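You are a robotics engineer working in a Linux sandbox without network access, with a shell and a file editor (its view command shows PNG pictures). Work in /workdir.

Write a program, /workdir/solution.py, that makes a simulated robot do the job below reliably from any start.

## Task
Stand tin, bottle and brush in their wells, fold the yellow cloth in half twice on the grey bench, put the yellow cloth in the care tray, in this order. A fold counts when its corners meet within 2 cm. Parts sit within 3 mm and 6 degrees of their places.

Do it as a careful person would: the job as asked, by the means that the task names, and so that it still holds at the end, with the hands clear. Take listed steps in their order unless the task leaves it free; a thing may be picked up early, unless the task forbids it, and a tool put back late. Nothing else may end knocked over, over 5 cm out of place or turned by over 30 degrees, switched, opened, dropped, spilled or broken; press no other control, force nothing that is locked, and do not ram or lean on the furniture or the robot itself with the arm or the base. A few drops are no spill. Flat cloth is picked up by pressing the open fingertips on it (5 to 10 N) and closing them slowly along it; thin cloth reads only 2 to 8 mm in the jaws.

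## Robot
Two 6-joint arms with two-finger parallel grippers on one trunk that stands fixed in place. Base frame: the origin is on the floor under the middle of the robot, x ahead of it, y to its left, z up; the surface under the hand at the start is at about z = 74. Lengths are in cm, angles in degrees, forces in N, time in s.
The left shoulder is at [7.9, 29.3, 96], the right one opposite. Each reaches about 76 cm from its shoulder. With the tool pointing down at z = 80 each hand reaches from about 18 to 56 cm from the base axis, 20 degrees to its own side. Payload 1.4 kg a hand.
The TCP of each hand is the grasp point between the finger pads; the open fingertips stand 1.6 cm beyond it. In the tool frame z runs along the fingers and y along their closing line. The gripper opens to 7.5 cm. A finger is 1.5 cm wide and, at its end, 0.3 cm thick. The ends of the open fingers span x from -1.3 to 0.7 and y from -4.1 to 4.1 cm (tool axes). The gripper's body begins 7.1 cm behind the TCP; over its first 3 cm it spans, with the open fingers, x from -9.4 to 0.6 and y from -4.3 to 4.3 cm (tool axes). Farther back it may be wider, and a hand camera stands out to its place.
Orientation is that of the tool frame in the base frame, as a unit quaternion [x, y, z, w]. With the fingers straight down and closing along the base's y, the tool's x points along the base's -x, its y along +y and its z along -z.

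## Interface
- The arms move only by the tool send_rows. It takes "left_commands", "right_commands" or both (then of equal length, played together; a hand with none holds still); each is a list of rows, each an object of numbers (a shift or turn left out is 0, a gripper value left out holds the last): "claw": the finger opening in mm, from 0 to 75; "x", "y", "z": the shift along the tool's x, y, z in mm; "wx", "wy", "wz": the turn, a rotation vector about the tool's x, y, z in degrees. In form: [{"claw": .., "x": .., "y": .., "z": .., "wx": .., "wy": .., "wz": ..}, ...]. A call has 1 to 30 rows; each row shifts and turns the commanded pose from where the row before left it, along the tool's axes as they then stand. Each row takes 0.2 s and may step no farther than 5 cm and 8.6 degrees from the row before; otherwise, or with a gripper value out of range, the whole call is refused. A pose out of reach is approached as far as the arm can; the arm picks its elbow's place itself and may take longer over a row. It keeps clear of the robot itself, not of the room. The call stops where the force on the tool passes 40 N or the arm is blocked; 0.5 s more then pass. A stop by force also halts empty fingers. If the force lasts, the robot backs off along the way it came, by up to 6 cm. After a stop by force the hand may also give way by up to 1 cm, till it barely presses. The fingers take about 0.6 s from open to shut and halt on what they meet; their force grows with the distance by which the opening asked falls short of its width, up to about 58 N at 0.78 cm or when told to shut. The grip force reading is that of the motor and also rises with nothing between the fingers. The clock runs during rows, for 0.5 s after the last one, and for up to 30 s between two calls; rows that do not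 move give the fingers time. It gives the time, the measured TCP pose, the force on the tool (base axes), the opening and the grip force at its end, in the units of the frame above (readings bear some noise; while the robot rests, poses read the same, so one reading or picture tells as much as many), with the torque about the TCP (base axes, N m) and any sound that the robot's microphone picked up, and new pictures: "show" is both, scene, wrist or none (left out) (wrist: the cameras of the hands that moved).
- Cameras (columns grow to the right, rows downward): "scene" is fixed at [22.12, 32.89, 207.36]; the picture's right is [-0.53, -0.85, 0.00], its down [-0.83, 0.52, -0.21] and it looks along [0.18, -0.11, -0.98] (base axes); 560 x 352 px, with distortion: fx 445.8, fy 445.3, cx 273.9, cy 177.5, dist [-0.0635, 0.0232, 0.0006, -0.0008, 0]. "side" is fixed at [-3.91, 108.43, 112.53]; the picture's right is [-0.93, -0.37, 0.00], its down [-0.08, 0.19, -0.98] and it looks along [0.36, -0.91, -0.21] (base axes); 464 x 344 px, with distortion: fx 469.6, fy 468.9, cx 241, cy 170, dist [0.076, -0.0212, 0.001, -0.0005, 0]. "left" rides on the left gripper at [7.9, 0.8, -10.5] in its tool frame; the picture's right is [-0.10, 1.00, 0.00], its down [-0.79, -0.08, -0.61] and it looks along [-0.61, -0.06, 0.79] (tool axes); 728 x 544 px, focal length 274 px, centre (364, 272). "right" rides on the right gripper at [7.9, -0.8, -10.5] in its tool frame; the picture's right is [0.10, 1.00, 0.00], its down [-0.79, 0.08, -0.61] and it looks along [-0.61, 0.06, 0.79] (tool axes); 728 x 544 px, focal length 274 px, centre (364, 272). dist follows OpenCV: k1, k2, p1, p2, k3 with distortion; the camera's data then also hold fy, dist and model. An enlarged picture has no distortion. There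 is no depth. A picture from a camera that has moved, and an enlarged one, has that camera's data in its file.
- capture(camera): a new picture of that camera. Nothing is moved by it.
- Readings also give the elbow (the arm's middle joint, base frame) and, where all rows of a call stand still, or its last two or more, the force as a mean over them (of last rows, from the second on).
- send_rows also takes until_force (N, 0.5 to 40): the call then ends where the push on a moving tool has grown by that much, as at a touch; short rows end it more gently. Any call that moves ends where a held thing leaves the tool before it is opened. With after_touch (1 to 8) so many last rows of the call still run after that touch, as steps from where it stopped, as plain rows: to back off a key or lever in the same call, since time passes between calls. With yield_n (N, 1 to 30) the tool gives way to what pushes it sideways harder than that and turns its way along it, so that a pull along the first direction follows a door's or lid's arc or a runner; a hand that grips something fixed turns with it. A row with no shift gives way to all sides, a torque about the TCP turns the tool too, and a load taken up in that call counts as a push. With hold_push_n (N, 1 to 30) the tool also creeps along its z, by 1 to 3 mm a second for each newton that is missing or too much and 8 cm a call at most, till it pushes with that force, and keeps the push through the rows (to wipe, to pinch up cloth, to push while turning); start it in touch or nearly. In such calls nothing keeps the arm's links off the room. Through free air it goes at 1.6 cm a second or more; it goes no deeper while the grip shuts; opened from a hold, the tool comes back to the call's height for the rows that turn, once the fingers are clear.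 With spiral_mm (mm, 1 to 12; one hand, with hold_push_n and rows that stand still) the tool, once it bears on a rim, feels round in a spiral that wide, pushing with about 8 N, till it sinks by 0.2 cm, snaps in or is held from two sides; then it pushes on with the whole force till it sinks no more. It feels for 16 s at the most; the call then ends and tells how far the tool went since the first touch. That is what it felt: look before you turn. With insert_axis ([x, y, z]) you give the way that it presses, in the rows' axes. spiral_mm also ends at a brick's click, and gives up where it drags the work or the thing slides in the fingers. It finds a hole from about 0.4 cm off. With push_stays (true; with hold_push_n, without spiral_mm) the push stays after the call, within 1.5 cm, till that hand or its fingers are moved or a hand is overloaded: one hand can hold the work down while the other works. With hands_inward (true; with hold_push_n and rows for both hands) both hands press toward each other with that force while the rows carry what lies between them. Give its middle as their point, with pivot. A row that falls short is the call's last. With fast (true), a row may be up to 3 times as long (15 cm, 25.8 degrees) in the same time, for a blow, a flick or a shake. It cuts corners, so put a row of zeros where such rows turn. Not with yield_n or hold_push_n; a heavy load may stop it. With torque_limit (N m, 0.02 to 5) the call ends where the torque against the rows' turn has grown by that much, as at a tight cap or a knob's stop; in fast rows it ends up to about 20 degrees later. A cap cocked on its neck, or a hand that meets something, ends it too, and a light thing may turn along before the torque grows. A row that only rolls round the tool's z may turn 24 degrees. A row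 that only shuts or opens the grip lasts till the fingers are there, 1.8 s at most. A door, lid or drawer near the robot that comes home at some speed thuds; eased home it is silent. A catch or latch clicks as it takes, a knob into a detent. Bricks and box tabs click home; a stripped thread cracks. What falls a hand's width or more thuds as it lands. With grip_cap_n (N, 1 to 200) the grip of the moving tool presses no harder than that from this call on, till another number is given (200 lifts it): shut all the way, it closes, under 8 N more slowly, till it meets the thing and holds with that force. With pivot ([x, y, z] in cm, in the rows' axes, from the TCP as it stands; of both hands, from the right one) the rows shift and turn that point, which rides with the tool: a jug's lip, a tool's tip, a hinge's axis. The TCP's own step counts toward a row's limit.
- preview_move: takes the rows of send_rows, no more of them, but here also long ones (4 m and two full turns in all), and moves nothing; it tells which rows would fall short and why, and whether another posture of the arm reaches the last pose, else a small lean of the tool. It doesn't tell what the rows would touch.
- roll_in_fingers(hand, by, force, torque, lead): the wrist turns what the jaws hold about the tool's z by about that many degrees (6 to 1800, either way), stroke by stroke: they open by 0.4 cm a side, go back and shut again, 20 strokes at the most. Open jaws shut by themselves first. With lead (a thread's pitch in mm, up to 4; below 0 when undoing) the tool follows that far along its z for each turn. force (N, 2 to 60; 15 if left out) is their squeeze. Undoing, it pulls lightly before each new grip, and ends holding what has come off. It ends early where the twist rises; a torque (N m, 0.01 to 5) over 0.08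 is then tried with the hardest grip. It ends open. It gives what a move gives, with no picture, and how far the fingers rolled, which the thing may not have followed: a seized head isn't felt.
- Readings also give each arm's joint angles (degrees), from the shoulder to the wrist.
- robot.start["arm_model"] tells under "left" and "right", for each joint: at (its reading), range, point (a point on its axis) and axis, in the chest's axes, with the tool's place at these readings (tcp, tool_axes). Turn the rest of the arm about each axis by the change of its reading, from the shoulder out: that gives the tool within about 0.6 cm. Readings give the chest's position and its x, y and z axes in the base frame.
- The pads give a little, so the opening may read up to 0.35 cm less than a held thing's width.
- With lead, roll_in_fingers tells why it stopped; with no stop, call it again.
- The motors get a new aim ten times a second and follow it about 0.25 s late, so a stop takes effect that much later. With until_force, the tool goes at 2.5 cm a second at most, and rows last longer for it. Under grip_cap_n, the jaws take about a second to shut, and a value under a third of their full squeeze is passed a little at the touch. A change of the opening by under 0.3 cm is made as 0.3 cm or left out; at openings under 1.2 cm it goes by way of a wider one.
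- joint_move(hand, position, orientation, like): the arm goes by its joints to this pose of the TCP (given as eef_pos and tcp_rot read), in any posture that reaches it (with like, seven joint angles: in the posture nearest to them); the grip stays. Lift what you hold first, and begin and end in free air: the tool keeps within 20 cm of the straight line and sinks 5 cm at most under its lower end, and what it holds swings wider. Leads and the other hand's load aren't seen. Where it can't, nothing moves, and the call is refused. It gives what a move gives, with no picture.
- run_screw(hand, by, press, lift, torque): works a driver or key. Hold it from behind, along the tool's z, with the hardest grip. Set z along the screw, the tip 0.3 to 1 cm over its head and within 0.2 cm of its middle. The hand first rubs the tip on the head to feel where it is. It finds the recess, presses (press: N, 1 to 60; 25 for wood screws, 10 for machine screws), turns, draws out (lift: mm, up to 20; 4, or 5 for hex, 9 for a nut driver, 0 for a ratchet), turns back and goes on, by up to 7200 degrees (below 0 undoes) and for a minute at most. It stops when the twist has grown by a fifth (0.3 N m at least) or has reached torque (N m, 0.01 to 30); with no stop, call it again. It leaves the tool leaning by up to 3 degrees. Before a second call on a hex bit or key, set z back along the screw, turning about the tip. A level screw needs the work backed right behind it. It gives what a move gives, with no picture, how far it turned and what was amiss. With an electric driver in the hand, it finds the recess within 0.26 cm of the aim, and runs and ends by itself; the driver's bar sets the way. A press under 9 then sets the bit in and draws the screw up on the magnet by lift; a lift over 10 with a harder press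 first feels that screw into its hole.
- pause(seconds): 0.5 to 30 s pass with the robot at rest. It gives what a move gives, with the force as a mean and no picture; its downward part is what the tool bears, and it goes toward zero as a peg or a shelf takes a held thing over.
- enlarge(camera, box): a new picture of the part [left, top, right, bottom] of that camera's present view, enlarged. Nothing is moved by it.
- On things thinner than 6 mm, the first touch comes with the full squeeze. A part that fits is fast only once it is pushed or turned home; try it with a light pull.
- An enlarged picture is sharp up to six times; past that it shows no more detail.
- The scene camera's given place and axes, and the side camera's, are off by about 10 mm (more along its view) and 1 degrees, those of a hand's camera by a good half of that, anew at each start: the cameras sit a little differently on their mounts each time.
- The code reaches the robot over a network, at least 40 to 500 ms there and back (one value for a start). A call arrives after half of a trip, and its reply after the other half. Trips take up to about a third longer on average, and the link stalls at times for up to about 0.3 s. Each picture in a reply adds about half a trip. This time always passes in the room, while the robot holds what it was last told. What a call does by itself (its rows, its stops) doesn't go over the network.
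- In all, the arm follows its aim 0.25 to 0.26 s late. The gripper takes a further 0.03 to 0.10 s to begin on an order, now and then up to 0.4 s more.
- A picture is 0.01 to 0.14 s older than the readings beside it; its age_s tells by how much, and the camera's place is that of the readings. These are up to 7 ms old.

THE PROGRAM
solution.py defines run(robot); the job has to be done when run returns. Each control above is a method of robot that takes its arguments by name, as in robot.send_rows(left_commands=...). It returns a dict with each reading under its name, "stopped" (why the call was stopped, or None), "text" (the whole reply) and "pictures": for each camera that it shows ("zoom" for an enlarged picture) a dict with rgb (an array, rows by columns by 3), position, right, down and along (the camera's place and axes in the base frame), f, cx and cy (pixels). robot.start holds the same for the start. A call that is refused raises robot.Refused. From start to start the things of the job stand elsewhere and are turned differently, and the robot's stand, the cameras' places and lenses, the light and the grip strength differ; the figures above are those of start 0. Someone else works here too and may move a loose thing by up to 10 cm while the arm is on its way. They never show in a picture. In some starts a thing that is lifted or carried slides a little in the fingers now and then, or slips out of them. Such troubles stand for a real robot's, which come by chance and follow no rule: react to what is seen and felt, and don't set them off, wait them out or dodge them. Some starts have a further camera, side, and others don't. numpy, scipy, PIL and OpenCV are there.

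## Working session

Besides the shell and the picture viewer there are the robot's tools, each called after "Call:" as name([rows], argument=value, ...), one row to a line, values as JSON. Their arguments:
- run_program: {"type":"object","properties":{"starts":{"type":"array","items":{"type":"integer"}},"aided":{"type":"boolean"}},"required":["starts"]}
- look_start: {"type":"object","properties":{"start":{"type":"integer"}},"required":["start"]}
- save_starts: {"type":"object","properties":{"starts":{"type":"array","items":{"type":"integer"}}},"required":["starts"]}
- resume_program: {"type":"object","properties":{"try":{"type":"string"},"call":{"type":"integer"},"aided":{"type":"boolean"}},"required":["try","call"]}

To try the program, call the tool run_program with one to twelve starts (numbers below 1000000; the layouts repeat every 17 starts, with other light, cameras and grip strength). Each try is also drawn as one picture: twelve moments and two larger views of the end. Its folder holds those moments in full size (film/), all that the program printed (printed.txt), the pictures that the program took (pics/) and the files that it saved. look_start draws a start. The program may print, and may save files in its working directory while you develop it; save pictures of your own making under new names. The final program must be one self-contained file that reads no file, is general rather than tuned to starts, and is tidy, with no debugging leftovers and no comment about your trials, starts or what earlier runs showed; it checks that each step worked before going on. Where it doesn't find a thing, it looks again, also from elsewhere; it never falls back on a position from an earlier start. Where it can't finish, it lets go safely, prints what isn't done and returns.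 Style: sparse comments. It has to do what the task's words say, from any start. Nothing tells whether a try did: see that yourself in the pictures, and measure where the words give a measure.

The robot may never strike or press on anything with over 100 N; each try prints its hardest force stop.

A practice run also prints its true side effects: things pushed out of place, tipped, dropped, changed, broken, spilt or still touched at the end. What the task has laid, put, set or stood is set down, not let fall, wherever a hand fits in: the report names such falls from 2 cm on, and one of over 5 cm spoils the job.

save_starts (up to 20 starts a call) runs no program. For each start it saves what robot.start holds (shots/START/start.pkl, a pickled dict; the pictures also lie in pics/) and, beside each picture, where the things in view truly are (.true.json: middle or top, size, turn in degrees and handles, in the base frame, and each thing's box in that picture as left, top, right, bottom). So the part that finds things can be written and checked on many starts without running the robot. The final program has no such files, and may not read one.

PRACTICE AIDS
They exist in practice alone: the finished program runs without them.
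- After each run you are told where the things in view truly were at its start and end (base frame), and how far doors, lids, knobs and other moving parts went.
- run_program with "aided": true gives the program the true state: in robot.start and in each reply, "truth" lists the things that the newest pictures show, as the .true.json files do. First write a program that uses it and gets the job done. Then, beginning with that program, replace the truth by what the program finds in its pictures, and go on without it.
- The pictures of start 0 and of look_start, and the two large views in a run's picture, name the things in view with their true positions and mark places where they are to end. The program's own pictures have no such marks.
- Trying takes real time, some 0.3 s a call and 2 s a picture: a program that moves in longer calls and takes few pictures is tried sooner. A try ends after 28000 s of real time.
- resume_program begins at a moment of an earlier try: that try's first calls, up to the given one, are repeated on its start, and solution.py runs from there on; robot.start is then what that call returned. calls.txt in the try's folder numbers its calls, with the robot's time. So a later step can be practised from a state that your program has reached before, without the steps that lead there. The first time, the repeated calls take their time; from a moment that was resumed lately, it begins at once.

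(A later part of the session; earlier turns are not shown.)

```bash
cd /workdir; cat src/i_folding.py
```

```text
# ---------------------------------------------------------------- handling the cloth

AHEAD, LEFT = np.eye(3)[:2]
CLOTH_HELD = 0.09


class Press:
    """Hands that bear on the bench with a steady force."""

    def __init__(self, rig, poses, force):
        self.rig, self.poses, self.force = rig, dict(poses), force
        rig.move({arm: [shifted(pose, 1.3 * UP)] for arm, pose in poses.items()})
        rig.settle(list(poses), 0.15, 0.5, 3)
        rig.move({arm: [shifted(pose, 0.2 * UP)] for arm, pose in poses.items()}, step=0.5, rest=2)
        self.aims = {arm: arm.aim for arm in poses}
        for _ in range(7):
            if all(abs(force - arm.force[2]) < 1.3 for arm in poses):
                break
            self.adjust(0.0)
            rig.play({arm: [aim] * 3 for arm, aim in self.aims.items()})

    def adjust(self, gain):
        """Corrects the force, and takes out a share of what the fingertips trail behind."""
        for arm, pose in self.poses.items():
            down = np.clip((self.force - arm.force[2]) / 14, -0.3, 0.35)
            # A leaning hand would skid forward as it is pressed down.
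            back = -1.6 * down * (arm.force[2] > 2.0) * pose[:3, 2]
            aside = (back + gain * (tip_of(pose) - tip_of(arm.pose))) * [1, 1, 0]
            self.aims[arm] = shifted(self.aims[arm], aside - down * UP)

    def glide(self, shifts, shares, openings=None):
        aims = {arm: [shifted(self.aims[arm], share * shift) for share in shares] for arm, shift in shifts.items()}
        for arm, shift in shifts.items():
            self.aims[arm], self.poses[arm] = aims[arm][-1], shifted(self.poses[arm], shares[-1] * shift)
        self.rig.play(aims, None if openings is None else dict.fromkeys(aims, openings))

    def follow(self, paths):
        aims = {}
        for arm, path in paths.items():
            lead = self.aims[arm] @ inverse(arm.as_read(self.poses[arm]))
            aims[arm] = [lead @ arm.as_read(pose) for pose in path + path[-1:]]
            self.aims[arm], self.poses[arm] = aims[arm][-1], path[-1]
        self.rig.play(aims)

    def anchor(self):
        self.poses = {arm: tip_pose(tip_of(arm.pose), pose[:3, :3]) for arm, pose in self.poses.items()}

    def shut(self, inward, lead=0.0):
        """Closes the fingers slowly: the inner ones stay, and the outer ones sweep in, led against their friction."""
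        self.anchor()
        self.aims = {arm: shifted(self.aims[arm], lead * way) for arm, way in inward.items()}
        openings = np.arange(max(arm.opening for arm in inward) - 0.35, 1.25, -0.35)
        for first in range(0, len(openings), 5):
            part = list(openings[first:first + 5])
            self.adjust(0.7)
            self.glide({arm: 0.175 * (way - abs(self.poses[arm][2, 1]) * UP) for arm, way in inward.items()},
                       range(1, len(part) + 1), openings=part)
        self.adjust(0.7)
        self.rig.play({arm: [aim] * 4 for arm, aim in self.aims.items()}, dict.fromkeys(inward, [0]), grip_cap_n=200)

    def spread(self, inward, opening):
        """Opens the fingers slowly: the inner ones stay, and the outer ones draw the pinched cloth out flat."""
        self.anchor()
        openings = np.arange(1.3, opening + 0.1, 0.5)
        self.glide({arm: -0.5 * way for arm, way in inward.items()}, list(openings) + [opening] * 3, list(openings))

    def rise(self, height):
        self.anchor()
        for arm, pose in self.poses.items():
            arm.goal = arm.as_read(pose)
        self.rig.move({arm: [shifted(pose, height * UP)] for arm, pose in self.poses.items()}, step=0.8)


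def hover(rig, poses, height, opening):
    """Brings empty hands above these poses."""
    for arm, pose in poses.items():
        change = change_of(arm.pose[:3, 3], pose @ inverse(arm.pose))
        if norm(change[3:5]) > 12 or norm(change[:3]) > 50:
            if tip_of(arm.pose)[2] < BENCH + 7:
                rig.move({arm: [raised(arm, arm.pose, 9)]})
            rig.jump(arm, raised(arm, pose, max(height, 14)))
    rig.move({arm: [raised(arm, pose, height)] for arm, pose in poses.items()}, opening=opening)


def look_at(rig, arm, points, yaw=0.0, lowest=14):
    """Looks down on these points from as close by as shows them all."""
    middle, ahead = on_bench(np.mean(points, 0)), np.r_[heading(yaw), 0]
    inward = unit(on_bench(arm.foot) - middle)
    for height, lean, short, back in itertools.product(range(lowest, 30, 3), range(0, 31, 10), (0, 4, 8, 12), range(0, 21, 2)):
        pose = tip_pose(middle + height * UP - back * ahead + short * inward, pointing(yaw, lean))
        right, down, along = apply(inverse(pose @ arm.camera_on_tool), points).T
        if (np.abs(right) < 1.25 * along).all() and (np.abs(down + 0.35 * along) < 0.6 * along).all() and arm.reaches(pose):
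            hover(rig, {arm: pose}, height, 0)
            return rig.look(arm)
    raise Unfinished("the %s hand cannot look at the cloth" % arm.name)


def see_sheet(rig, arm, middle, length, width, within=3.0, ahead=0.0):
    """Finds the cloth near a place from above, as a sheet of about this size."""
    for spare in (3, 5, 9):
        corners = np.mgrid[-1:2:2, -1:2:2, 0:1].reshape(3, -1).T * [width / 2 + spare, length / 2 + spare, 0]
        for outline in cloth_patches(look_at(rig, arm, apply(flat(*middle[:2], ahead), corners), ahead), 0.4)[:1]:
            sheet = Sheet(outline, ahead)
            if sheet.measures(length, width, within):
                return sheet
            middle = sheet.middle
    raise Unfinished("the cloth was not seen lying as it should")


def find_edge(rig, guess, outward, doubt, yaw):
    """A point on the bench's edge near a guess, seen by the left hand from afar and then from close by."""
    along = np.cross(UP, outward)
    for turned, height in ((0, 14), (15, 20), (-15, 17)):
        edge = bench_edge(look_at(rig, rig.left, [guess - doubt * outward, guess + doubt * outward], yaw + turned, height),
                          guess - 14 * along, guess + 14 * along, doubt)
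        if edge:
            point = edge[0]
            close = bench_edge(look_at(rig, rig.left, [np.maximum(point, (26, 0, 0))], yaw, 5), point - 10 * along, point + 10 * along, 3.5)
            return (close or edge)[0]
    raise Unfinished("the bench's edge was not found")


def find_cloth(rig, ahead=0.0):
    """The open cloth, from the scene camera or else from the left hand."""
    for arm in rig.arms:
        park(rig, arm)
    for attempt in range(3):
        if attempt < 2:
            view = rig.overview(on_bench([48, 22]), 42 + 15 * attempt)
        else:
            view = look_at(rig, rig.left, [on_bench([20, 22]), on_bench([70, 22])])
        for outline in cloth_patches(view):
            sheet = Sheet(outline, ahead)
            if sheet.length > 20 and sheet.measures(sheet.width, sheet.length, 6):
                return sheet
    raise Unfinished("the cloth was not found lying open")


def pressing_path(arm, points, angles):
    """Poses with the fingertips at these points, turned by these angles, that lean least to be in reach."""
    yaw = arm.toward(points.mean(0)) - angles.mean()
    for lean, turned in itertools.product(range(10, 41, 5), (0, -15, 15)):
        poses = [tip_pose(point, pointing(yaw + turned + angle, lean)) for point, angle in zip(points, angles)]
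        if all(arm.reaches(pose, 0.6) for pose in (poses[0], poses[len(poses) // 2], poses[-1])):
            return poses
    return None


def steer_cloth(rig, sheet, middle, angle):
    """Turns the open cloth and slides it toward this middle, between two fingertips that keep it taut."""
    shares = np.linspace(0, 1, 4 * int(max(abs(angle) / 11, norm(middle - sheet.middle) / 3) + 1) + 1)
    # While the cloth lies askew, its corners need more room.
    askew = np.abs(np.sin(2 * np.radians(bearing(sheet.far) + shares * angle)))
    middles = middle + askew[:, None] * np.array([1.5, 3.5, 0])
    middles += (sheet.middle - middles[0]) * (1 - shares[:, None]) ** 1.5
    for radius, apart, spoke in itertools.product((13, 10), (180, 160, 140), (70, 60, 80, 50, 90, 40, 100)):
        paths = {}
        for arm, first in zip(rig.arms, (spoke + 90 - apart / 2, spoke + 90 + apart / 2)):
            spokes = np.c_[heading(first + (shares - 0.5) * angle).T, 0 * shares]
            paths[arm] = pressing_path(arm, middles + (radius + TAUT * shares[:, None]) * spokes, shares * angle)
        if all(paths.values()):
            break
    else:
        raise Unfinished("the cloth lies out of reach")
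    slide_along(rig, paths, 6)


def slide_along(rig, paths, rise, opening=0, force=4):
    """Slides the fingertips along these paths with a light push, and lifts them."""
    poses = {arm: path[0] for arm, path in paths.items()}
    hover(rig, poses, 3, opening)
    press = Press(rig, poses, force)
    for first in range(1, len(paths[rig.left]) + 1, 4):
        press.adjust(0.5)
        press.follow({arm: (path[first:first + 4] + path[-1:] * 3)[:4] for arm, path in paths.items()})
    press.rise(rise)


TAUT = 0.5


def square_cloth(rig, middle, angle):
    """Turns the open cloth by about this angle, so that it lies square to the robot around this middle."""
    for attempt in range(6):
        sheet = find_cloth(rig, -angle)
        angle = -bearing(sheet.far)
        if abs(angle) < 5 + attempt and norm(sheet.middle - middle) < 3 + attempt / 2:
            break
        step = angle / np.ceil(abs(angle) / STEP + 0.01)
        steer_cloth(rig, sheet, middle, step)
        angle -= step
    return sheet


STEP = 56


def scoop_pose(arm, edge, inward, yaw, depth, thickness, leans):
    """One fingertip on the bench just outside an edge of the cloth, and the other this deep on the cloth."""
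    middle = on_bench(edge, thickness / 2) + (depth - 0.7) / 2 * inward
    tilt = turn(np.degrees(thickness / (depth + 0.7)) * np.cross(inward, UP))
    for margin, lean in itertools.product((1.0, 0.4), leans):
        pose = tip_pose(middle, tilt @ pointing(yaw, lean))
        if all(arm.reaches(shifted(pose, ahead * inward + height * UP), margin) for ahead in (0, 2) for height in (-0.5, 4)):
            return pose
    raise Unfinished("the cloth is out of the %s arm's reach" % arm.name)


def let_cloth_go(rig, inward, opening=4.0):
    """Opens the outer fingers, which lays the held edge out flat, and lifts the hands."""
    openings = [1.3] + list(np.arange(1.8, opening + 0.1, 0.5))
    widths = openings + openings[-1:] * 3
    rig.play({arm: [shifted(arm.aim, -width / 2 * way) for width in widths] for arm, way in inward.items()},
             dict.fromkeys(inward, openings))
    paths = {}
    for arm, way in inward.items():
        pose = shifted(arm.as_true(arm.goal, arm.errors), -opening / 2 * way)
        arm.goal, paths[arm] = arm.as_read(pose), [raised(arm, shifted(pose, -1.5 * way), 8)]
    rig.move(paths, step=1.0)


# ---------------------------------------------------------------- the first fold

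CORNER_INSET, CORNER_DEPTH, HEM, ASIDE, STRETCH = 2.3, 3.7, {"left": 3.85, "right": 3.6}, 0.4, 0.3
LOW, FIRST_TURN = 3.0, 0


def take_corners(rig, corners, depth, thickness, force, leans):
    """Pinches up the cloth's near corners with hands that face each other. Returns their poses, or None."""
    def scoops():
        across = unit(corners[rig.left] - corners[rig.right])
        inward = np.cross(across, UP)
        return inward, {arm: scoop_pose(arm, corner - arm.side * CORNER_INSET * across, inward, bearing(-arm.side * across),
                                        depth, thickness, leans) for arm, corner in corners.items()}

    inward, poses = scoops()
    hover(rig, poses, 5, depth + 0.7)
    for arm in rig.arms:
        outward = unit(arm.side * np.cross(UP, inward) - inward)
        corners[arm] = cloth_corner(rig.look(arm), corners[arm], outward, 5)
        if corners[arm] is None:
            return None
    inward, poses = scoops()
    press = Press(rig, poses, force)
    press.shut(dict.fromkeys(rig.arms, inward))
    note("SHUT")
    press.rise(4)
    if min(arm.opening for arm in rig.arms) > CLOTH_HELD:
        return press.poses
    rig.move({arm: [shifted(pose, 1.2 * UP)] for arm, pose in press.poses.items()})
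    let_cloth_go(rig, dict.fromkeys(rig.arms, inward))
    return None


def lay_in_two(rig, poses, place, size, width, depth, hems, aside):
    """Lets the cloth hang, lays its lower half from this place on, and brings the held half back over it."""
    line = tip_of(poses[rig.left]) - tip_of(poses[rig.right])
    span, drop = norm(line[:2]), size - depth + 0.7
    rotations = {arm: turn([0, 0, 90 - bearing(line)]) @ pose[:3, :3] for arm, pose in poses.items()}

    def follow(points, way, path, **options):
        rig.move({arm: [carried(arm, rotations[arm], points[arm] + out * way + height * UP) for out, height in path]
                  for arm in rig.arms}, **options)

    points = {arm: place + arm.side * span / 2 * LEFT for arm in rig.arms}
    rig.move({arm: [raised(arm, shifted(pose, 5 * AHEAD), 15)] for arm, pose in poses.items()}, step=1.5, rest=0)
    follow(points, AHEAD, [(6, 26), (0, drop + 2.5)], step=1.5, rest=6)
    note("HANG")
    follow(points, AHEAD, [(2, drop - 0.2), (6.5, drop - 3), (17.5, drop - 13.5)], step=1.2, rest=0)
    corners = {arm: place + arm.side * width / 2 * LEFT for arm in rig.arms}
    way, seen = AHEAD, set()
    for stop, radius in (((10, 10.5), 7), ((5, 6.8), 3)):
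        follow(points, way, [stop], step=1.0)
        note("STOP")
        for arm in rig.arms:
            corner = cloth_corner(rig.look(arm), corners[arm], unit(arm.side * LEFT - AHEAD), radius if arm in seen else 7)
            if corner is not None:
                corners[arm] = corner
                seen.add(arm)
        across, middle = unit(corners[rig.left] - corners[rig.right]), sum(corners.values()) / 2
        way = np.cross(across, UP)
        if width < 20:
            middle = corners[rig.left] - (CORNER_INSET + span / 2) * across
        points = {arm: middle + (arm.side * (span + STRETCH) / 2 + aside) * across + hems[arm.name] * way for arm in rig.arms}
    if len(seen) < 2 - (width < 20) or min(arm.opening for arm in rig.arms) < CLOTH_HELD:
        follow(points, AHEAD, [(15, 11), (drop - 5, 4), (drop - 2.5, 1.8)], step=1.2)
        let_cloth_go(rig, dict.fromkeys(rig.arms, -AHEAD))
        return None
    follow(points, way, [(2.5, max(4.3, LOW + 1.7)), (0.5, LOW + 0.6), (0, LOW)], step=1.0)
    rig.settle(rig.arms, 0.15, 1.0, 2)
    note("LAID")
    let_cloth_go(rig, dict.fromkeys(rig.arms, way), depth + 0.3)
    return middle + size / 4 * way


def fold_once(rig, place):
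    """Folds the open cloth so that its edges meet at this place. Returns the strip."""
    for attempt in range(4):
        sheet = square_cloth(rig, place + 15 * AHEAD, 0 if attempt else FIRST_TURN)
        size = max(sheet.length, sheet.width)
        poses = take_corners(rig, dict(zip(rig.arms, sheet.corners)), CORNER_DEPTH, 0.12, 7, (10, 15, 20, 25, 30, 35, 5, 0))
        middle = None if poses is None else lay_in_two(rig, poses, place, size, size, CORNER_DEPTH, HEM, ASIDE)
        if middle is not None:
            park(rig, rig.right)
            return see_sheet(rig, rig.left, middle, size, size / 2)
    raise Unfinished("the cloth could not be folded once")


# ---------------------------------------------------------------- the second fold

PAT_DEPTH = 0.6


def note(tag):
    pass


def pat(rig, arm, points, thickness):
    """Presses wrinkles flat at these points with the shut fingertips."""
    poses = [carried(arm, pointing(arm.toward(point)), on_bench(point, thickness)) for point in points]
    hover(rig, {arm: poses[0]}, 4, 0)
    for pose in poses:
        rig.move({arm: [shifted(pose, 2.5 * UP)]})
        rig.settle([arm], 0.25, 1.0, 1)
        rig.move({arm: [shifted(pose, height * UP) for height in (-PAT_DEPTH, -PAT_DEPTH, -PAT_DEPTH, 2.5)]}, step=0.7, rest=0)
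    rig.move({arm: [shifted(poses[-1], 6 * UP)]}, rest=0)


def turning_places(sheet, middle, angle):
    """The shares and places of a sheet that turns by this angle, going ahead early and sideways late to this middle."""
    shares = np.linspace(0, 1, 4 * int(max(abs(angle) / 11, norm(middle - sheet.middle) / 3) + 1) + 1)
    shifts = (middle - sheet.middle)[:2] * np.c_[1 - (1 - shares) ** 2, shares ** 2]
    return [(share, flat(*sheet.middle[:2] + shift, bearing(sheet.far) + share * angle)) for share, shift in zip(shares, shifts)]


def turn_strip(rig, strip, middle, angle):
    """Turns the strip clockwise and slides it to this middle, with a fingertip near each end."""
    paths = {arm: [carried(arm, pointing(yaw + part * share * angle, 25), apply(place, [ahead, arm.side * (11.5 + TAUT * share), 0]))
                   for share, place in turning_places(strip, middle, angle)]
             for arm, ahead, yaw, part in ((rig.left, 1.5, 20, 0.8), (rig.right, -1.5, 95, 0.5))}
    slide_along(rig, paths, 2)
    rig.move({rig.right: [shifted(rig.right.pose, 6 * UP - 12 * LEFT)]}, rest=0)


ASKEW, END_DEPTH, END_HEM, STROKES, IRON = 12, 4.2, 2.3, (1.5,), 4


def fold_over(rig, poses, strip, nearest):
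    """Draws the strip back by its held end, and lays that end on the other. Returns the open corner, or None."""
    way, across, grasp = strip.far, -strip.right, tip_of(poses[rig.left])
    span = norm((grasp - tip_of(poses[rig.right]))[:2])
    corner = strip.corners[3] - (max(grasp[0] - nearest, 0) / way[0] + 1.0) * way

    def follow(path, **options):
        rig.move({arm: [carried(arm, turn(roll * across) @ poses[arm][:3, :3],
                                corner - (CORNER_INSET + (arm is rig.right) * span) * across - short * way + height * UP)
                        for short, height, roll in path] for arm in rig.arms}, **options)

    start, seen = strip.width - END_DEPTH - 1.2, None
    follow([(start, 6, 0), (17, 7.5, 6)], step=1.2, rest=0)
    for stop in ((12, 7.5, 14), (END_HEM + 3.5, 5.5, 20)):
        follow([stop], step=1.0)
        note("STOP")
        found = cloth_corner(rig.look(rig.left), corner, unit(across + way), 9 if seen is None else 3)
        if found is not None:
            corner = seen = found
    if seen is None or min(arm.opening for arm in rig.arms) < CLOTH_HELD:
        follow([(17, 7.5, 6), (start, 6, 0), (start + 1, 1.8, 0)], step=1.2)
        let_cloth_go(rig, dict.fromkeys(rig.arms, way))
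        return None
    follow([(END_HEM + 1.2, 3.0, 20), (END_HEM, 2.0, 20)], step=1.0)
    rig.settle(rig.arms, 0.15, 1.0, 2)
    note("LAID")
    rig.grip(rig.arms, [1.3, 1.8, 1.8])
    follow([(END_HEM - 1.3, 2.0, 0)], step=1.0, opening=3.5, rest=4)
    # The inner fingers tip the standing hem over as they leave.
    follow([(0, 1.1, 0), (-2, 1.1, 0), (-2.5, 6, 0)], step=0.7)
    note("WIPED")
    return corner


def smooth_hem(rig, point, way):
    """Pins the stack at this point, and opens the fingers so that the outer one strokes the hem flat."""
    arm = rig.left
    pose = carried(arm, pointing(bearing(way) - 90, 15), on_bench(point, 0.4))
    hover(rig, {arm: pose}, 4, 0)
    press = Press(rig, {arm: pose}, IRON)
    press.spread({arm: -way}, 5.5)
    press.rise(5)
    note("SMOOTHED")


def fold_again(rig, strip, place):
    """Turns the strip to point ahead from this place, and folds it in half. Returns the stack."""
    length, width = strip.length, strip.width
    pat(rig, rig.left, [corner + 2.3 * strip.far + 2 * side * strip.right for corner, side in zip(strip.corners[1::-1], (-1, 1))], 0.25)
    middle = place + 16.5 * np.r_[heading(ASKEW), 0]
    turn_strip(rig, strip, middle, ASKEW - 90 - bearing(strip.far))
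    return fold_turned(rig, middle, place, length, width)


def fold_turned(rig, middle, place, length, width):
    for attempt in range(4):
        park(rig, rig.right)
        strip = Sheet(see_sheet(rig, rig.left, middle, length, width, ahead=ASKEW - 90).outline, ASKEW)
        poses = take_corners(rig, dict(zip(rig.arms, strip.corners)), END_DEPTH, 0.25, 11, (30, 35))
        corner = None if poses is None else fold_over(rig, poses, strip, max(place[0] - 10.5, 21))
        if corner is not None:
            rig.move({rig.right: [shifted(rig.right.pose, 4 * UP - 10 * LEFT - 5 * AHEAD)]}, rest=0)
            for inset in STROKES:
                smooth_hem(rig, corner + inset * strip.right - 4.0 * strip.far, strip.far)
            park(rig, rig.right)
            return see_sheet(rig, rig.left, corner + 7.5 * (strip.right - strip.far), width, length / 2, ahead=ASKEW)
        middle = strip.middle
    raise Unfinished("the cloth could not be folded a second time")


# ---------------------------------------------------------------- laying the cloth in the tray

TOW_HEIGHT, STACK_TURN, STACK_FORCE = 4.5, -90, 6
THICK, LEAD = 0.3, 1.0
TIP_DEPTH, CURVE, TIP_FORCE = 4.5, 15, 11


def turn_stack(rig, stack, middle, angle):
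    """Turns the stack under the open fingertips of the left hand, and slides it to this middle."""
    arm, places = rig.left, turning_places(stack, middle, angle)
    yaw = arm.toward(middle) - angle / 2
    for lean in range(0, 31, 5):
        path = [tip_pose(apply(place, 0.5 * UP), pointing(yaw + share * angle, lean)) for share, place in places]
        if all(arm.reaches(pose, 0.6) for pose in path):
            return slide_along(rig, {arm: path}, 4, 7.4, STACK_FORCE)
    raise Unfinished("the folded cloth lies out of reach")


def take_tip(rig, arm, stack):
    """Pinches up the stack's far right corner. Returns whether it is held."""
    corner, inward = stack.corners[2], -unit(stack.right + stack.far)

    def scoop():
        return scoop_pose(arm, corner, inward, bearing(inward) - 90, TIP_DEPTH, THICK, range(0, 41, 5))

    hover(rig, {arm: scoop()}, 6, TIP_DEPTH + 0.7)
    rig.settle([arm], 0.2, 0.7, 2)
    outline = cloth_outline(rig.look(arm), 0.4)
    near = outline[np.linalg.norm(outline - corner, axis=1) < 3.5]
    if len(near) > 15:
        corner = corner + ((near - corner) @ inward).min() * inward
    press = Press(rig, {arm: scoop()}, TIP_FORCE)
    press.shut({arm: inward}, 0.7 * LEAD)
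    press.rise(2.5)
    if arm.opening < CLOTH_HELD:
        let_cloth_go(rig, {arm: inward})
        return False
    return True


def lay_in_tray(rig, stack, place):
    """Turns the stack's open corner to the tray, tows it by that corner over the rim, and lays it down in the bay."""
    arm = rig.right
    turn_stack(rig, stack, place, 90 - bearing(stack.far))
    park(rig, rig.left)
    for attempt in range(3):
        stack = see_sheet(rig, arm, place, 15, 15)
        if take_tip(rig, arm, stack):
            break
    else:
        raise Unfinished("the folded cloth could not be picked up")
    change = flat(*apply(rig.tray, np.r_[CLOTH_BAY, 0])[:2], bearing(rig.tray[:3, 0])) @ inverse(flat(*stack.middle[:2], bearing(stack.far)))
    start, rotation = on_bench(tip_of(arm.pose)), change[:3, :3] @ pointing(bearing(arm.pose[:3, 1]) - 90, 10)
    way = unit(rig.tray[:3, 0] - rig.tray[:3, 1])
    end = apply(change, start) + apply(frame(rig.tray[:3, :3]), [-0.4, -1.3, TRAY_FLOOR])
    last = turn([0, 0, CURVE]) @ way
    rig.move({arm: [raised(arm, shifted(arm.pose, 0.5 * way), 4.5)]}, step=1.0, rest=0)
    path = [(13, TOW_HEIGHT), (4, 4.2), (1.5, 3.2), (0, 1.8)]
    rig.move({arm: [carried(arm, rotation, end - back * last + height * UP) for back, height in path]}, step=1.2)
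    rig.settle([arm], 0.2, 1.0, 2)
    note("TOWED")
    rig.grip([arm], [1.5, 2.5, 3, 3])
    rig.move({arm: [raised(arm, shifted(arm.pose, 0.5 * way), 14)]}, step=1.2)


def is_in_tray(rig):
    middle = apply(rig.tray, np.r_[CLOTH_BAY, 0])
    view = look_at(rig, rig.right, apply(flat(*middle[:2]), np.mgrid[-11:12:22, -11:12:22, 0:1].reshape(3, -1).T))
    tray = tray_in(rig, view)
    outline = apply(inverse(rig.tray if tray is None else tray), cloth_outline(view, 1.2))
    return len(outline) > 100 and (np.abs(outline[:, :2] - CLOTH_BAY) < 11).all()


def free_corner(rig):
    """The near right corner of the free part of the bench, between its edge and the tray."""
    near = find_edge(rig, on_bench([27, 22]), -AHEAD, 12, -70)[0]
    rim = apply(rig.tray, rectangle(TRAY_HALF, 2)[0] @ np.eye(3)[:2])[:, 1].max()
    return on_bench([max(near, 26), max(rim, -7)])
```

```bash
cd /workdir; cat src/a_geometry.py src/d_arm.py src/e_rig.py
```

```text
"""Stands tin, bottle and brush in their wells, folds the cloth twice and lays it in the tray.

Lengths are in cm and angles in degrees. Poses are 4x4 matrices in a frame in which the bench is
level at BENCH. The cameras and the arms are calibrated against the tray while the program runs.
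"""
import itertools

import cv2
import numpy as np
from scipy.ndimage import map_coordinates
from scipy.optimize import least_squares
from scipy.spatial.transform import Rotation

BENCH = 74.0
UP = np.array([0.0, 0.0, 1.0])


class Unfinished(Exception):
    """A step could not be done."""


# ---------------------------------------------------------------- geometry

def turn(vector):
    return cv2.Rodrigues(np.radians(np.asarray(vector, float)))[0]


def turn_vector(matrix):
    return Rotation.from_matrix(matrix).as_rotvec(degrees=True)


def frame(rotation=np.eye(3), place=(0, 0, 0)):
    pose = np.eye(4)
    pose[:3, :3], pose[:3, 3] = rotation, place
    return pose


def inverse(pose):
    return frame(pose[:3, :3].T, -pose[:3, :3].T @ pose[:3, 3])


def apply(pose, points):
    return np.asarray(points, float) @ pose[:3, :3].T + pose[:3, 3]


def about(pivot, change):
    """A turn by change[:3] about the pivot, then a shift by change[3:]."""
    rotation = turn(change[:3])
    return frame(rotation, pivot - rotation @ pivot + change[3:])


def change_of(pivot, pose):
    return np.r_[turn_vector(pose[:3, :3]), apply(pose, pivot) - pivot]


def shifted(pose, shift):
    return frame(place=shift) @ pose


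def between(first, second, share):
    rotation = first[:3, :3] @ turn(share * turn_vector(first[:3, :3].T @ second[:3, :3]))
    return frame(rotation, first[:3, 3] + share * (second[:3, 3] - first[:3, 3]))


def flat(x, y, yaw=0.0, z=BENCH):
    return frame(turn([0, 0, yaw]), [x, y, z])


def on_bench(point, height=0.0):
    return np.r_[point[:2], BENCH + height]


def pointing(yaw, lean=0.0):
    """The tool's rotation with the fingers down, leaning forward about their closing line."""
    return turn([0, 0, yaw]) @ turn([0, -lean, 0]) @ np.diag([-1.0, 1.0, -1.0])


def bearing(vector):
    return float(np.degrees(np.arctan2(vector[1], vector[0])))


def heading(angle):
    return np.array([np.cos(np.radians(angle)), np.sin(np.radians(angle))])


def wrap(angle, period=360.0):
    return (angle + period / 2) % period - period / 2


def norm(vector):
    return float(np.linalg.norm(vector))


def unit(vectors):
    vectors = np.asarray(vectors, float)
    return vectors / np.maximum(np.linalg.norm(vectors, axis=-1, keepdims=True), 1e-9)


def nearest_rotation(matrix):
    left, _, right = np.linalg.svd(matrix)
    return left @ right


# ---------------------------------------------------------------- the arms

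FINGERTIP = np.array([0.1, 0.0, 1.6])
FINGER_BACK = np.array([[0.65, 0.31, 1.3], [0.64, 0.74, -1.1], [0.65, 2.355, -5.0]])
FINGER_FRONT = np.array([[-0.74, 0, 1.3], [-1.98, 0, -0.2], [-3.12, 0, -2.2], [-4.03, 0, -3.6]])
FINGER_END = np.array([[0.64, 0.1, 1.6], [0.64, 0.2, 1.6]])
MOUNT_DOUBT = np.array([0.5, 0.5, 0.5, 0.35, 0.35, 0.9])


def tip_pose(point, rotation):
    """The tool pose that puts the middle of the fingertips at this point."""
    return frame(rotation, np.asarray(point) - rotation @ FINGERTIP)


def tip_of(pose):
    return apply(pose, FINGERTIP)


def finger_edges(opening):
    model = []
    for side in (-1, 1):
        mirror = np.array([1, side, 1])
        for line, outward, count in ((FINGER_BACK, (0, 1, 0), 9), (FINGER_FRONT, (0, -1, 0), 4), (FINGER_END, UP, 4)):
            line = (line + [0, opening / 2, 0]) * mirror
            for start, end in zip(line, line[1:]):
                points = np.linspace(start, end, count + 2)[1:-1]
                model.append(edges(points, unit(end - start), outward * mirror, (0.15, 0.15, 0.15)))
    return np.concatenate(model)


def hand_blocks(opening):
    """Convex pieces that cover the gripper, in the tool's frame."""
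    blocks = [np.array([[x, y, z] for x in (-9.5, 0.9) for y in (-6.3, 6.3) for z in (-5.4, -14)])]
    tip = [[0.85, -0.15, 1.8], [0.85, 0.5, 1.8], [-0.8, -0.15, 1.8], [-0.8, 0.5, 1.8]]
    waist = [[0.85, -0.15, -1.1], [0.85, 0.95, -1.1], [-2.8, -0.15, -1.1], [-2.8, 0.95, -1.1]]
    root = [[0.85, -0.15, -6.0], [0.85, 3.0, -6.0], [-6.2, -0.15, -6.0], [-6.2, 3.0, -6.0]]
    for piece in (tip + waist, waist + root):
        blocks += [(np.array(piece) + [0, opening / 2, 0]) * [1, side, 1] for side in (-1, 1)]
    return blocks


class Arm:
    """One arm's geometry, and how its true pose differs from the pose that it reads."""

    # Joint offsets, the base's turn and shift, and the camera's turn and shift on its mount.
    USUAL = np.r_[np.zeros(6), 0.1, -0.7, 0.1, 0, 0, -0.2, np.zeros(6)]
    DOUBT = np.r_[0.5, 0.6, 0.6, 4.0, 2.0, 3.0, 0.25, 0.6, 1.5, 3.0, 3.0, 0.6]
    PLAY = np.array([0.15, 0.15, 0.15, 0.2, 0.2, 0.2])
    SAG = np.array([0, 0, 0, 0.07, 0.1, 0])
    # How far each joint stays behind its aim by friction.
    LAG = np.array([0.15, 1.1, 0.65, 0.55, 0.65, 0.5])

    def __init__(self, name, start):
        self.name, self.side = name, 1.0 if name == "left" else -1.0
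        self.foot = np.array(start["arm_model"][name]["point"][0]) + start["chest position"]
        self.shoulder_height = start["arm_model"][name]["point"][1][2] + start["chest position"][2]
        self.update(start)
        self.restart(self.read)
        self.mount = inverse(self.read) @ stated_pose(start["pictures"][name])
        self.errors = self.USUAL.copy()
        self.mount_guess, self.mount_weight = np.zeros(6), np.diag(1 / MOUNT_DOUBT)
        self.sightings = []

    def update(self, reply):
        self.read = frame(Rotation.from_quat(reply[self.name + "_tcp_rot"]).as_matrix(), reply[self.name + "_eef_pos"])
        self.opening = reply[self.name + "_grip_width"]
        self.squeezing = reply[self.name + "_gripper_force"] > 10
        self.force = np.array(reply[self.name + "_ft_force"])
        self.torque = np.array(reply[self.name + "_ft_torque"])

    def restart(self, read, sure=True):
        """Takes the robot's aim to be this pose. The goal is where the reading is meant to be."""
        self.aim, self.goal, self.lead, self.sure = read, read, np.zeros(6), sure

    def joints(self, pose):
        """The six joints' angles, axes and places for a tool pose as read."""
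        wrist, along = apply(pose, [-4.43, 0, -16.6]), pose[:3, 2]
        swing = bearing(wrist - self.foot)
        ahead, across = np.r_[heading(swing), 0], np.r_[heading(swing + 90), 0]
        nose = unit(np.cross(along, across))
        knuckle = wrist + 7.4 * np.cross(nose, across)
        shoulder = np.r_[self.foot[:2] + 2.0 * ahead[:2], self.shoulder_height]
        out, up = (knuckle - shoulder) @ ahead, knuckle[2] - shoulder[2]
        bend = np.arccos(np.clip((out ** 2 + up ** 2 - 26.4 ** 2 - 25.22 ** 2) / (2 * 26.4 * 25.22), -1, 1))
        lift = np.arctan2(out, up) - np.arctan2(25.22 * np.sin(bend), 26.4 + 25.22 * np.cos(bend))
        elbow = shoulder + 26.4 * (np.sin(lift) * ahead + np.cos(lift) * UP)
        pitch = np.arctan2(-nose[2], nose @ ahead) + np.pi - lift - bend
        roll = np.arctan2(-pose[:3, 0] @ np.cross(nose, along), -pose[:3, 0] @ nose)
        angles = np.degrees([np.radians(swing), lift, bend, pitch, np.arcsin(along @ across), roll])
        angles += [0, 0, 13.76, -13.76, 0, 0]
        return angles, [UP, across, across, across, nose, -along], [self.foot, shoulder, elbow, knuckle, wrist, wrist]

    def angles(self, pose):
        return self.joints(pose)[0]

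    def turned(self, pose, angles, sag=np.zeros(6)):
        """The pose after the joints have turned by these angles, and given way to the hand's weight."""
        _, axes, places = self.joints(pose)
        weight, total = apply(pose, [-4.2, 0, -12.5]), np.eye(4)
        for axis, place, angle, give in zip(axes, places, angles, sag):
            lever = weight - place
            total = total @ about(place, np.r_[axis * (angle + give * (lever[0] * axis[1] - lever[1] * axis[0])), 0, 0, 0])
        return total @ pose

    def as_true(self, read, errors):
        return about(self.foot, errors[6:12]) @ self.turned(read, errors[:6], self.SAG)

    @property
    def pose(self):
        return self.as_true(self.read, self.errors)

    @property
    def camera_on_tool(self):
        return self.mount @ about(np.zeros(3), self.errors[12:])

    def as_read(self, pose):
        read = pose
        for _ in range(3):
            read = read @ inverse(self.as_true(read, self.errors)) @ pose
        return frame(nearest_rotation(read[:3, :3]), read[:3, 3])

    def reaches(self, pose, margin=1.0):
        swing, lift, bend, pitch, yaw, roll = self.angles(self.as_read(pose))
        return (22 + 14 * margin < bend < 174 - 6 * margin and abs(pitch) < 87 - 5 * margin
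                and abs(roll) < 116 - 8 * margin and abs(yaw) < 60 and lift > -40 and abs(swing) < 100)

    def aim_for(self, pose):
        """The aim that brings the tool on to this true pose, each joint being led against its friction."""
        read = self.as_read(pose)
        self.lead = np.clip(self.lead + 4 * (self.angles(read) - self.angles(self.goal)), -self.LAG, self.LAG)
        self.goal = read
        return self.turned(read, self.lead)

    def corrected_aim(self):
        """The aim that takes out what each joint still misses of the goal."""
        miss = self.angles(self.goal) - self.angles(self.read)
        way = np.sign(miss)
        lead = way * np.clip(way * (self.lead + miss), 0.6 * self.LAG, self.LAG + 1.0)
        self.lead = np.where(np.abs(miss) > 0.1, lead, self.lead)
        return self.turned(self.goal, self.lead)

    def miss(self):
        """How far the tool is from its goal, in cm and in degrees."""
        change = change_of(self.read[:3, 3], self.goal @ inverse(self.read))
        return norm(change[3:]), norm(change[:3])

    def row_to(self, aim):
        step = inverse(self.aim) @ aim
        share = min(1.0, 4.9 / max(norm(step[:3, 3]), 1e-9), 8.5 / max(norm(turn_vector(step[:3, :3])), 1e-9))
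        step = between(np.eye(4), step, share)
        self.aim = self.aim @ step
        values = np.r_[10 * step[:3, 3], turn_vector(step[:3, :3])]
        return dict(zip(("x", "y", "z", "wx", "wy", "wz"), values.round(4).tolist()))

    def arc_to(self, pose):
        """The path to a pose along which all joints turn evenly."""
        angles = self.angles(self.as_read(pose)) - self.angles(self.goal)
        return [self.as_true(self.turned(self.goal, share * angles), self.errors) for share in (0.2, 0.4, 0.6, 0.8)] + [pose]

    def toward(self, place):
        return bearing(np.asarray(place)[:2] - self.foot[:2])

    def fit_fingers(self, view, opening):
        """Finds the camera's place on its mount from the outline of the fingers."""
        view.pose = np.eye(4)
        model, pivot = finger_edges(opening), self.mount[:3, 3]
        fits = []
        for x, y, z in np.mgrid[-0.5:0.6:0.5, -0.5:0.6:0.5, -1.4:1.5:1.4].reshape(3, -1).T:
            guess = inverse(self.mount @ frame(place=[x, y, z]))
            fits.append(Fit(view, guess, lambda eye: model, [0.6] * 3 + [1.0] * 3, (14, 9, 6, 4, 3, 3), pivot))
        best = max(fits, key=lambda fit: fit.hits)
        if best.share < 0.6:
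            return False
        self.mount_guess = change_of(np.zeros(3), inverse(self.mount) @ inverse(best.pose))
        self.mount_weight = np.diag(1 / np.array([0.2, 0.3, 0.3, 0.06, 0.06, 0.08]))
        self.calibrate()
        return True

    def add_sighting(self, read, camera, fit, guess, pivot):
        """Notes where a fit of the tray puts the camera at this reading."""
        _, axes, places = self.joints(read)
        to_tray = inverse(guess)
        play = np.array([change_of(pivot, to_tray @ about(place, np.r_[axis * angle, 0, 0, 0]) @ guess)
                         for axis, place, angle in zip(axes, places, self.PLAY)])
        spread = np.linalg.inv(fit.information + 1e-3 * np.eye(6)) + play.T @ play + 0.03 ** 2 * np.eye(6)
        self.sightings.append((read, camera, guess, pivot, np.linalg.cholesky(np.linalg.inv(spread)).T))
        self.calibrate()

    def calibrate(self):
        def misses(errors):
            on_tool = self.mount @ about(np.zeros(3), errors[12:])
            out = [(errors - self.USUAL)[:12] / self.DOUBT, self.mount_weight @ (errors[12:] - self.mount_guess)]
            for read, camera, tray, pivot, weight in self.sightings[:6] + self.sightings[6:][-6:]:
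                expected = self.as_true(read, errors) @ on_tool
                out.append(weight @ change_of(pivot, inverse(tray) @ expected @ inverse(camera) @ tray))
            return np.concatenate(out)

        self.errors = least_squares(misses, self.errors, loss="soft_l1", f_scale=2.5, max_nfev=4).x


def stated_pose(picture):
    axes = np.array([picture["right"], picture["down"], picture["along"]], float).T
    return frame(nearest_rotation(axes), picture["position"])


# ---------------------------------------------------------------- moving and looking

OUT_OF_REACH, LOST_HOLD = "out of reach", "left the tool"


class Rig:
    """The robot, moved along paths of true poses."""

    def __init__(self, robot):
        self.robot = robot
        self.arms = self.left, self.right = Arm("left", robot.start), Arm("right", robot.start)
        self.tray = self.overhead = None

    def note(self, reply):
        for arm in self.arms:
            arm.update(reply)

    def play(self, aims, openings=None, **options):
        """Sends the arms through their aims and openings, row by row. Returns why it stopped, or None."""
        for first in range(0, len(next(iter(aims.values()))), 30):
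            commands = {}
            for arm, poses in aims.items():
                rows = [arm.row_to(pose) for pose in poses[first:first + 30]]
                for row, opening in zip(rows, (openings or {}).get(arm, [])[first:]):
                    row["claw"] = round(10 * float(opening), 2)
                commands[arm.name + "_commands"] = rows
            reply = self.robot.send_rows(**commands, **options)
            self.note(reply)
            stopped = reply["stopped"] or (OUT_OF_REACH if OUT_OF_REACH in reply["text"] else None)
            if stopped:
                for arm in aims:
                    arm.restart(arm.read)
                return stopped
        return None

    def move(self, paths, step=3.0, rest=3, opening=None, tries=3, **options):
        """Moves the arms in step along straight lines through their lists of poses, going on after a harmless stop."""
        rows = {arm: [arm.as_true(arm.goal, arm.errors)] for arm in paths}
        for poses in zip(*paths.values()):
            changes = [inverse(rows[arm][-1]) @ pose for arm, pose in zip(paths, poses)]
            count = max(max(norm(c[:3, 3]) / step, norm(turn_vector(c[:3, :3])) / 6.5) for c in changes)
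            for arm, pose in zip(paths, poses):
                rows[arm] += [between(rows[arm][-1], pose, share) for share in np.linspace(0, 1, int(count) + 2)[1:]]
        passed = 0
        for _ in range(tries):
            rows = {arm: poses[passed + 1:] or poses[-1:] for arm, poses in rows.items()}
            aims = {arm: [arm.aim_for(pose) for pose in poses + poses[-1:] * rest] for arm, poses in rows.items()}
            stopped = self.play(aims, None if opening is None else dict.fromkeys(paths, [opening]), **options)
            if not stopped or not (OUT_OF_REACH in stopped or LOST_HOLD in stopped):
                break
            passed = 1 + np.argmin(sum(np.linalg.norm(np.array(poses)[:, :3, 3] - arm.pose[:3, 3], axis=1)
                                       for arm, poses in rows.items()))
        return stopped

    def settle(self, arms, near=0.15, level=0.35, tries=4):
        """Brings the tools to their goals, to so many cm and degrees."""
        for _ in range(tries):
            off = [arm for arm in arms if (np.array(arm.miss()) > (near, level)).any()]
            if not off or self.play({arm: [arm.corrected_aim()] * 3 for arm in off}):
                break

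    def grip(self, arms, openings, **options):
        """Sets the fingers to these openings, one after the other."""
        return self.play({arm: [arm.aim] * len(openings) for arm in arms}, {arm: openings for arm in arms}, **options)

    def jump(self, arm, pose):
        """Goes through free air by the joints, which also makes the robot's aim known."""
        read = arm.as_read(pose)
        swing, lift, bend, pitch, yaw, roll = arm.angles(read)
        like = [-arm.side * swing, lift, 0.0, bend, pitch, 90 + arm.side * yaw, arm.side * roll]
        try:
            self.note(self.robot.joint_move(hand=arm.name, position=read[:3, 3].tolist(), like=[float(a) for a in like],
                                            orientation=Rotation.from_matrix(read[:3, :3]).as_quat().tolist()))
        except self.robot.Refused:
            self.move({arm: arm.arc_to(pose)}, step=4.0)
            return
        arm.restart(read)
        self.play({arm: [read] * 2})

    def look(self, arm):
        view = View(self.robot.capture(camera=arm.name)["pictures"][arm.name], arm.pose @ arm.camera_on_tool)
        for block in hand_blocks(arm.opening):
            view.hide(block, arm.pose)
        return view

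    def overview(self, middle, half):
        """An enlarged view, from the scene camera, of the bench around a place."""
        picture, pose = self.overhead
        whole = View(picture, pose)
        around = whole.pixels(middle + half * np.c_[heading(np.arange(0, 360, 30)).T, np.zeros(12)])
        box = np.r_[np.clip(around.min(0), 0, whole.size - 20), np.clip(around.max(0), 20, whole.size)]
        return View(self.robot.enlarge(camera="scene", box=[int(v) for v in box])["pictures"]["zoom"], pose)

    def sight_tray(self, arm, view):
        """Calibrates the arm on the tray in this view, and corrects the view's pose."""
        eye = apply(inverse(self.tray), view.pose[:3, 3])
        doubt = np.array([4.0, 4.0, 4.0, 2.5, 2.5, 1.2]) / (1 + len(arm.sightings[:5]))
        guess = self.tray if len(arm.sightings) > 4 else align_tray(view, self.tray, eye, doubt)
        fit = Fit(view, guess, tray_edges, [2, 2, 2, 1, 1, 1], (12, 8, 5, 3, 3), eye)
        if fit.hits < 120 or fit.share < 0.45:
            return False
        view.pose = self.tray @ inverse(fit.pose) @ view.pose
        arm.add_sighting(arm.read, view.pose, fit, self.tray, eye)
        return True


def within_reach(arm, place, yaw, lean, roll=0.0):
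    """The pose nearest to this one that the arm reaches, by leaning more or else staying short."""
    inward = unit(np.r_[arm.foot[:2] - place[:2], 0])
    for short in np.arange(0, 40, 2.0):
        for extra in np.arange(0, max(36 - lean, 1), 5.0):
            pose = frame(pointing(yaw, lean + extra) @ turn([roll, 0, 0]), place + short * inward)
            if arm.reaches(pose):
                return pose
    raise Unfinished("no pose within the %s arm's reach" % arm.name)


def carried(arm, rotation, point):
    """The pose with the fingertips at this point that leans least from this rotation to be in reach."""
    axis = np.r_[heading(arm.toward(point) + 90), 0]
    for margin in (1.0, 0.2):
        for lean in sorted(np.arange(-20, 51, 2.5), key=lambda lean: abs(lean - 0.1)):
            pose = tip_pose(point, turn(-lean * axis) @ rotation)
            if arm.reaches(pose, margin):
                return pose
    raise Unfinished("a place is out of the %s arm's reach" % arm.name)


def park(rig, arm):
    swing = 70 if arm is rig.left else -35
    pose = frame(pointing(swing, 10), np.r_[arm.foot[:2] + 23 * heading(swing), BENCH + 22])
    if norm(arm.pose[:3, 3] - pose[:3, 3]) > 4:
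        rig.jump(arm, pose)


def locate_tray(rig):
    for attempt in range(3):
        picture = rig.robot.capture(camera="scene")["pictures"]["scene"]
        matrix = np.array([[picture["f"], 0, picture["cx"]], [0, picture.get("fy", picture["f"]), picture["cy"]], [0, 0, 1]])
        square = np.array([matrix[0], [0, picture["f"], picture["cy"]], matrix[2]])
        straight = cv2.undistort(np.asarray(picture["rgb"]), matrix, np.array(picture.get("dist", np.zeros(5))), None, square)
        view = View(dict(picture, rgb=straight), stated_pose(picture))
        fit = Fit(view, search_tray(view), tray_edges, [1, 1, 3, 1, 1, 1], (5, 4, 3, 2, 2))
        if fit.share > 0.3:
            rig.tray = flat(*fit.pose[:2, 3], bearing(fit.pose[:3, 0]))
            rig.overhead = picture, rig.tray @ inverse(fit.pose) @ view.pose
            return
        for arm in rig.arms:
            park(rig, arm)
    raise Unfinished("the tray was not found")


def find_tray_again(rig):
    for arm in rig.arms:
        park(rig, arm)
    view = rig.overview(rig.tray[:3, 3], 35)
    fit = Fit(view, search_tray(view), tray_edges, [0.3, 0.3, 3, 1, 1, 0.2], (9, 6, 4, 3, 3))
    if fit.share < 0.3:
        raise Unfinished("the tray was not found")
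    rig.tray = flat(*fit.pose[:2, 3], bearing(fit.pose[:3, 0]))


def tray_in(rig, view):
    """The tray's pose as a hand's camera sees it from close by, or None."""
    eye = apply(inverse(rig.tray), view.pose[:3, 3])

    def best_from(guess):
        starts = [guess @ flat(*step * axis, 0, 0) for axis in np.eye(2) for step in (-1.2, -0.6, 0.6, 1.2)] + [guess]
        return max((Fit(view, start, tray_edges, [0.7, 0.7, 1, 0.5, 0.5, 0.3], (12, 8, 5, 3, 3), eye) for start in starts),
                   key=lambda fit: fit.hits)

    fit = best_from(rig.tray)
    if fit.share < 0.75:
        guess = align_tray(view, rig.tray, np.zeros(3), np.array([0.2, 0.2, 4, 2, 2, 0.1]))
        fit = max(fit, best_from(guess), key=lambda fit: fit.hits)
    if fit.hits < 40 or fit.share < 0.55:
        return None
    if norm((fit.pose - rig.tray)[:2, 3]) > 0.9:
        rig.tray = flat(*fit.pose[:2, 3], bearing(fit.pose[:3, 0]))
    return fit.pose


# Poses for calibration: the tool's place from the tray's middle, its yaw, lean and roll.
SURVEY = {
    "right": [(-8, -5, 20, 10, 25, 0), (-5, -12, 15, 65, 15, 8), (4, -6, 15, 5, 25, -8), (-6, 4, 15, -35, 20, 0),
              (-12, -8, 14, 15, 35, 0), (0, -6, 14, -10, 0, 0), (-4, -6, 17, 40, 30, -6), (-8, -2, 15, -15, 20, 8)],
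    "left": [(-6, 8, 20, -55, 30, 0), (-12, 10, 14, -30, 35, 8), (2, 12, 14, -100, 25, -8), (-14, -2, 15, 0, 25, 0),
             (-2, 22, 12, -85, 30, 0), (-12, 16, 11, -10, 5, 0), (-6, 10, 16, -70, 30, 6), (-10, 6, 14, -20, 25, -6)],
}


def survey(rig, arm):
    """Calibrates an arm from pictures of the tray and of its own fingers."""
    brightest = None
    for x, y, height, yaw, lean, roll in SURVEY[arm.name]:
        rig.jump(arm, within_reach(arm, rig.tray[:3, 3] + [x, y, height], yaw, lean, roll))
        view = rig.look(arm)
        rig.sight_tray(arm, view)
        brightest = view.rgb if brightest is None else np.maximum(brightest, view.rgb)
        if len(arm.sightings) == 6:
            break
    if len(arm.sightings) < 4:
        raise Unfinished("the %s arm could not be calibrated" % arm.name)
    view.rgb, view.hidden = brightest, np.zeros_like(view.hidden)
    arm.fit_fingers(view, arm.opening)
```

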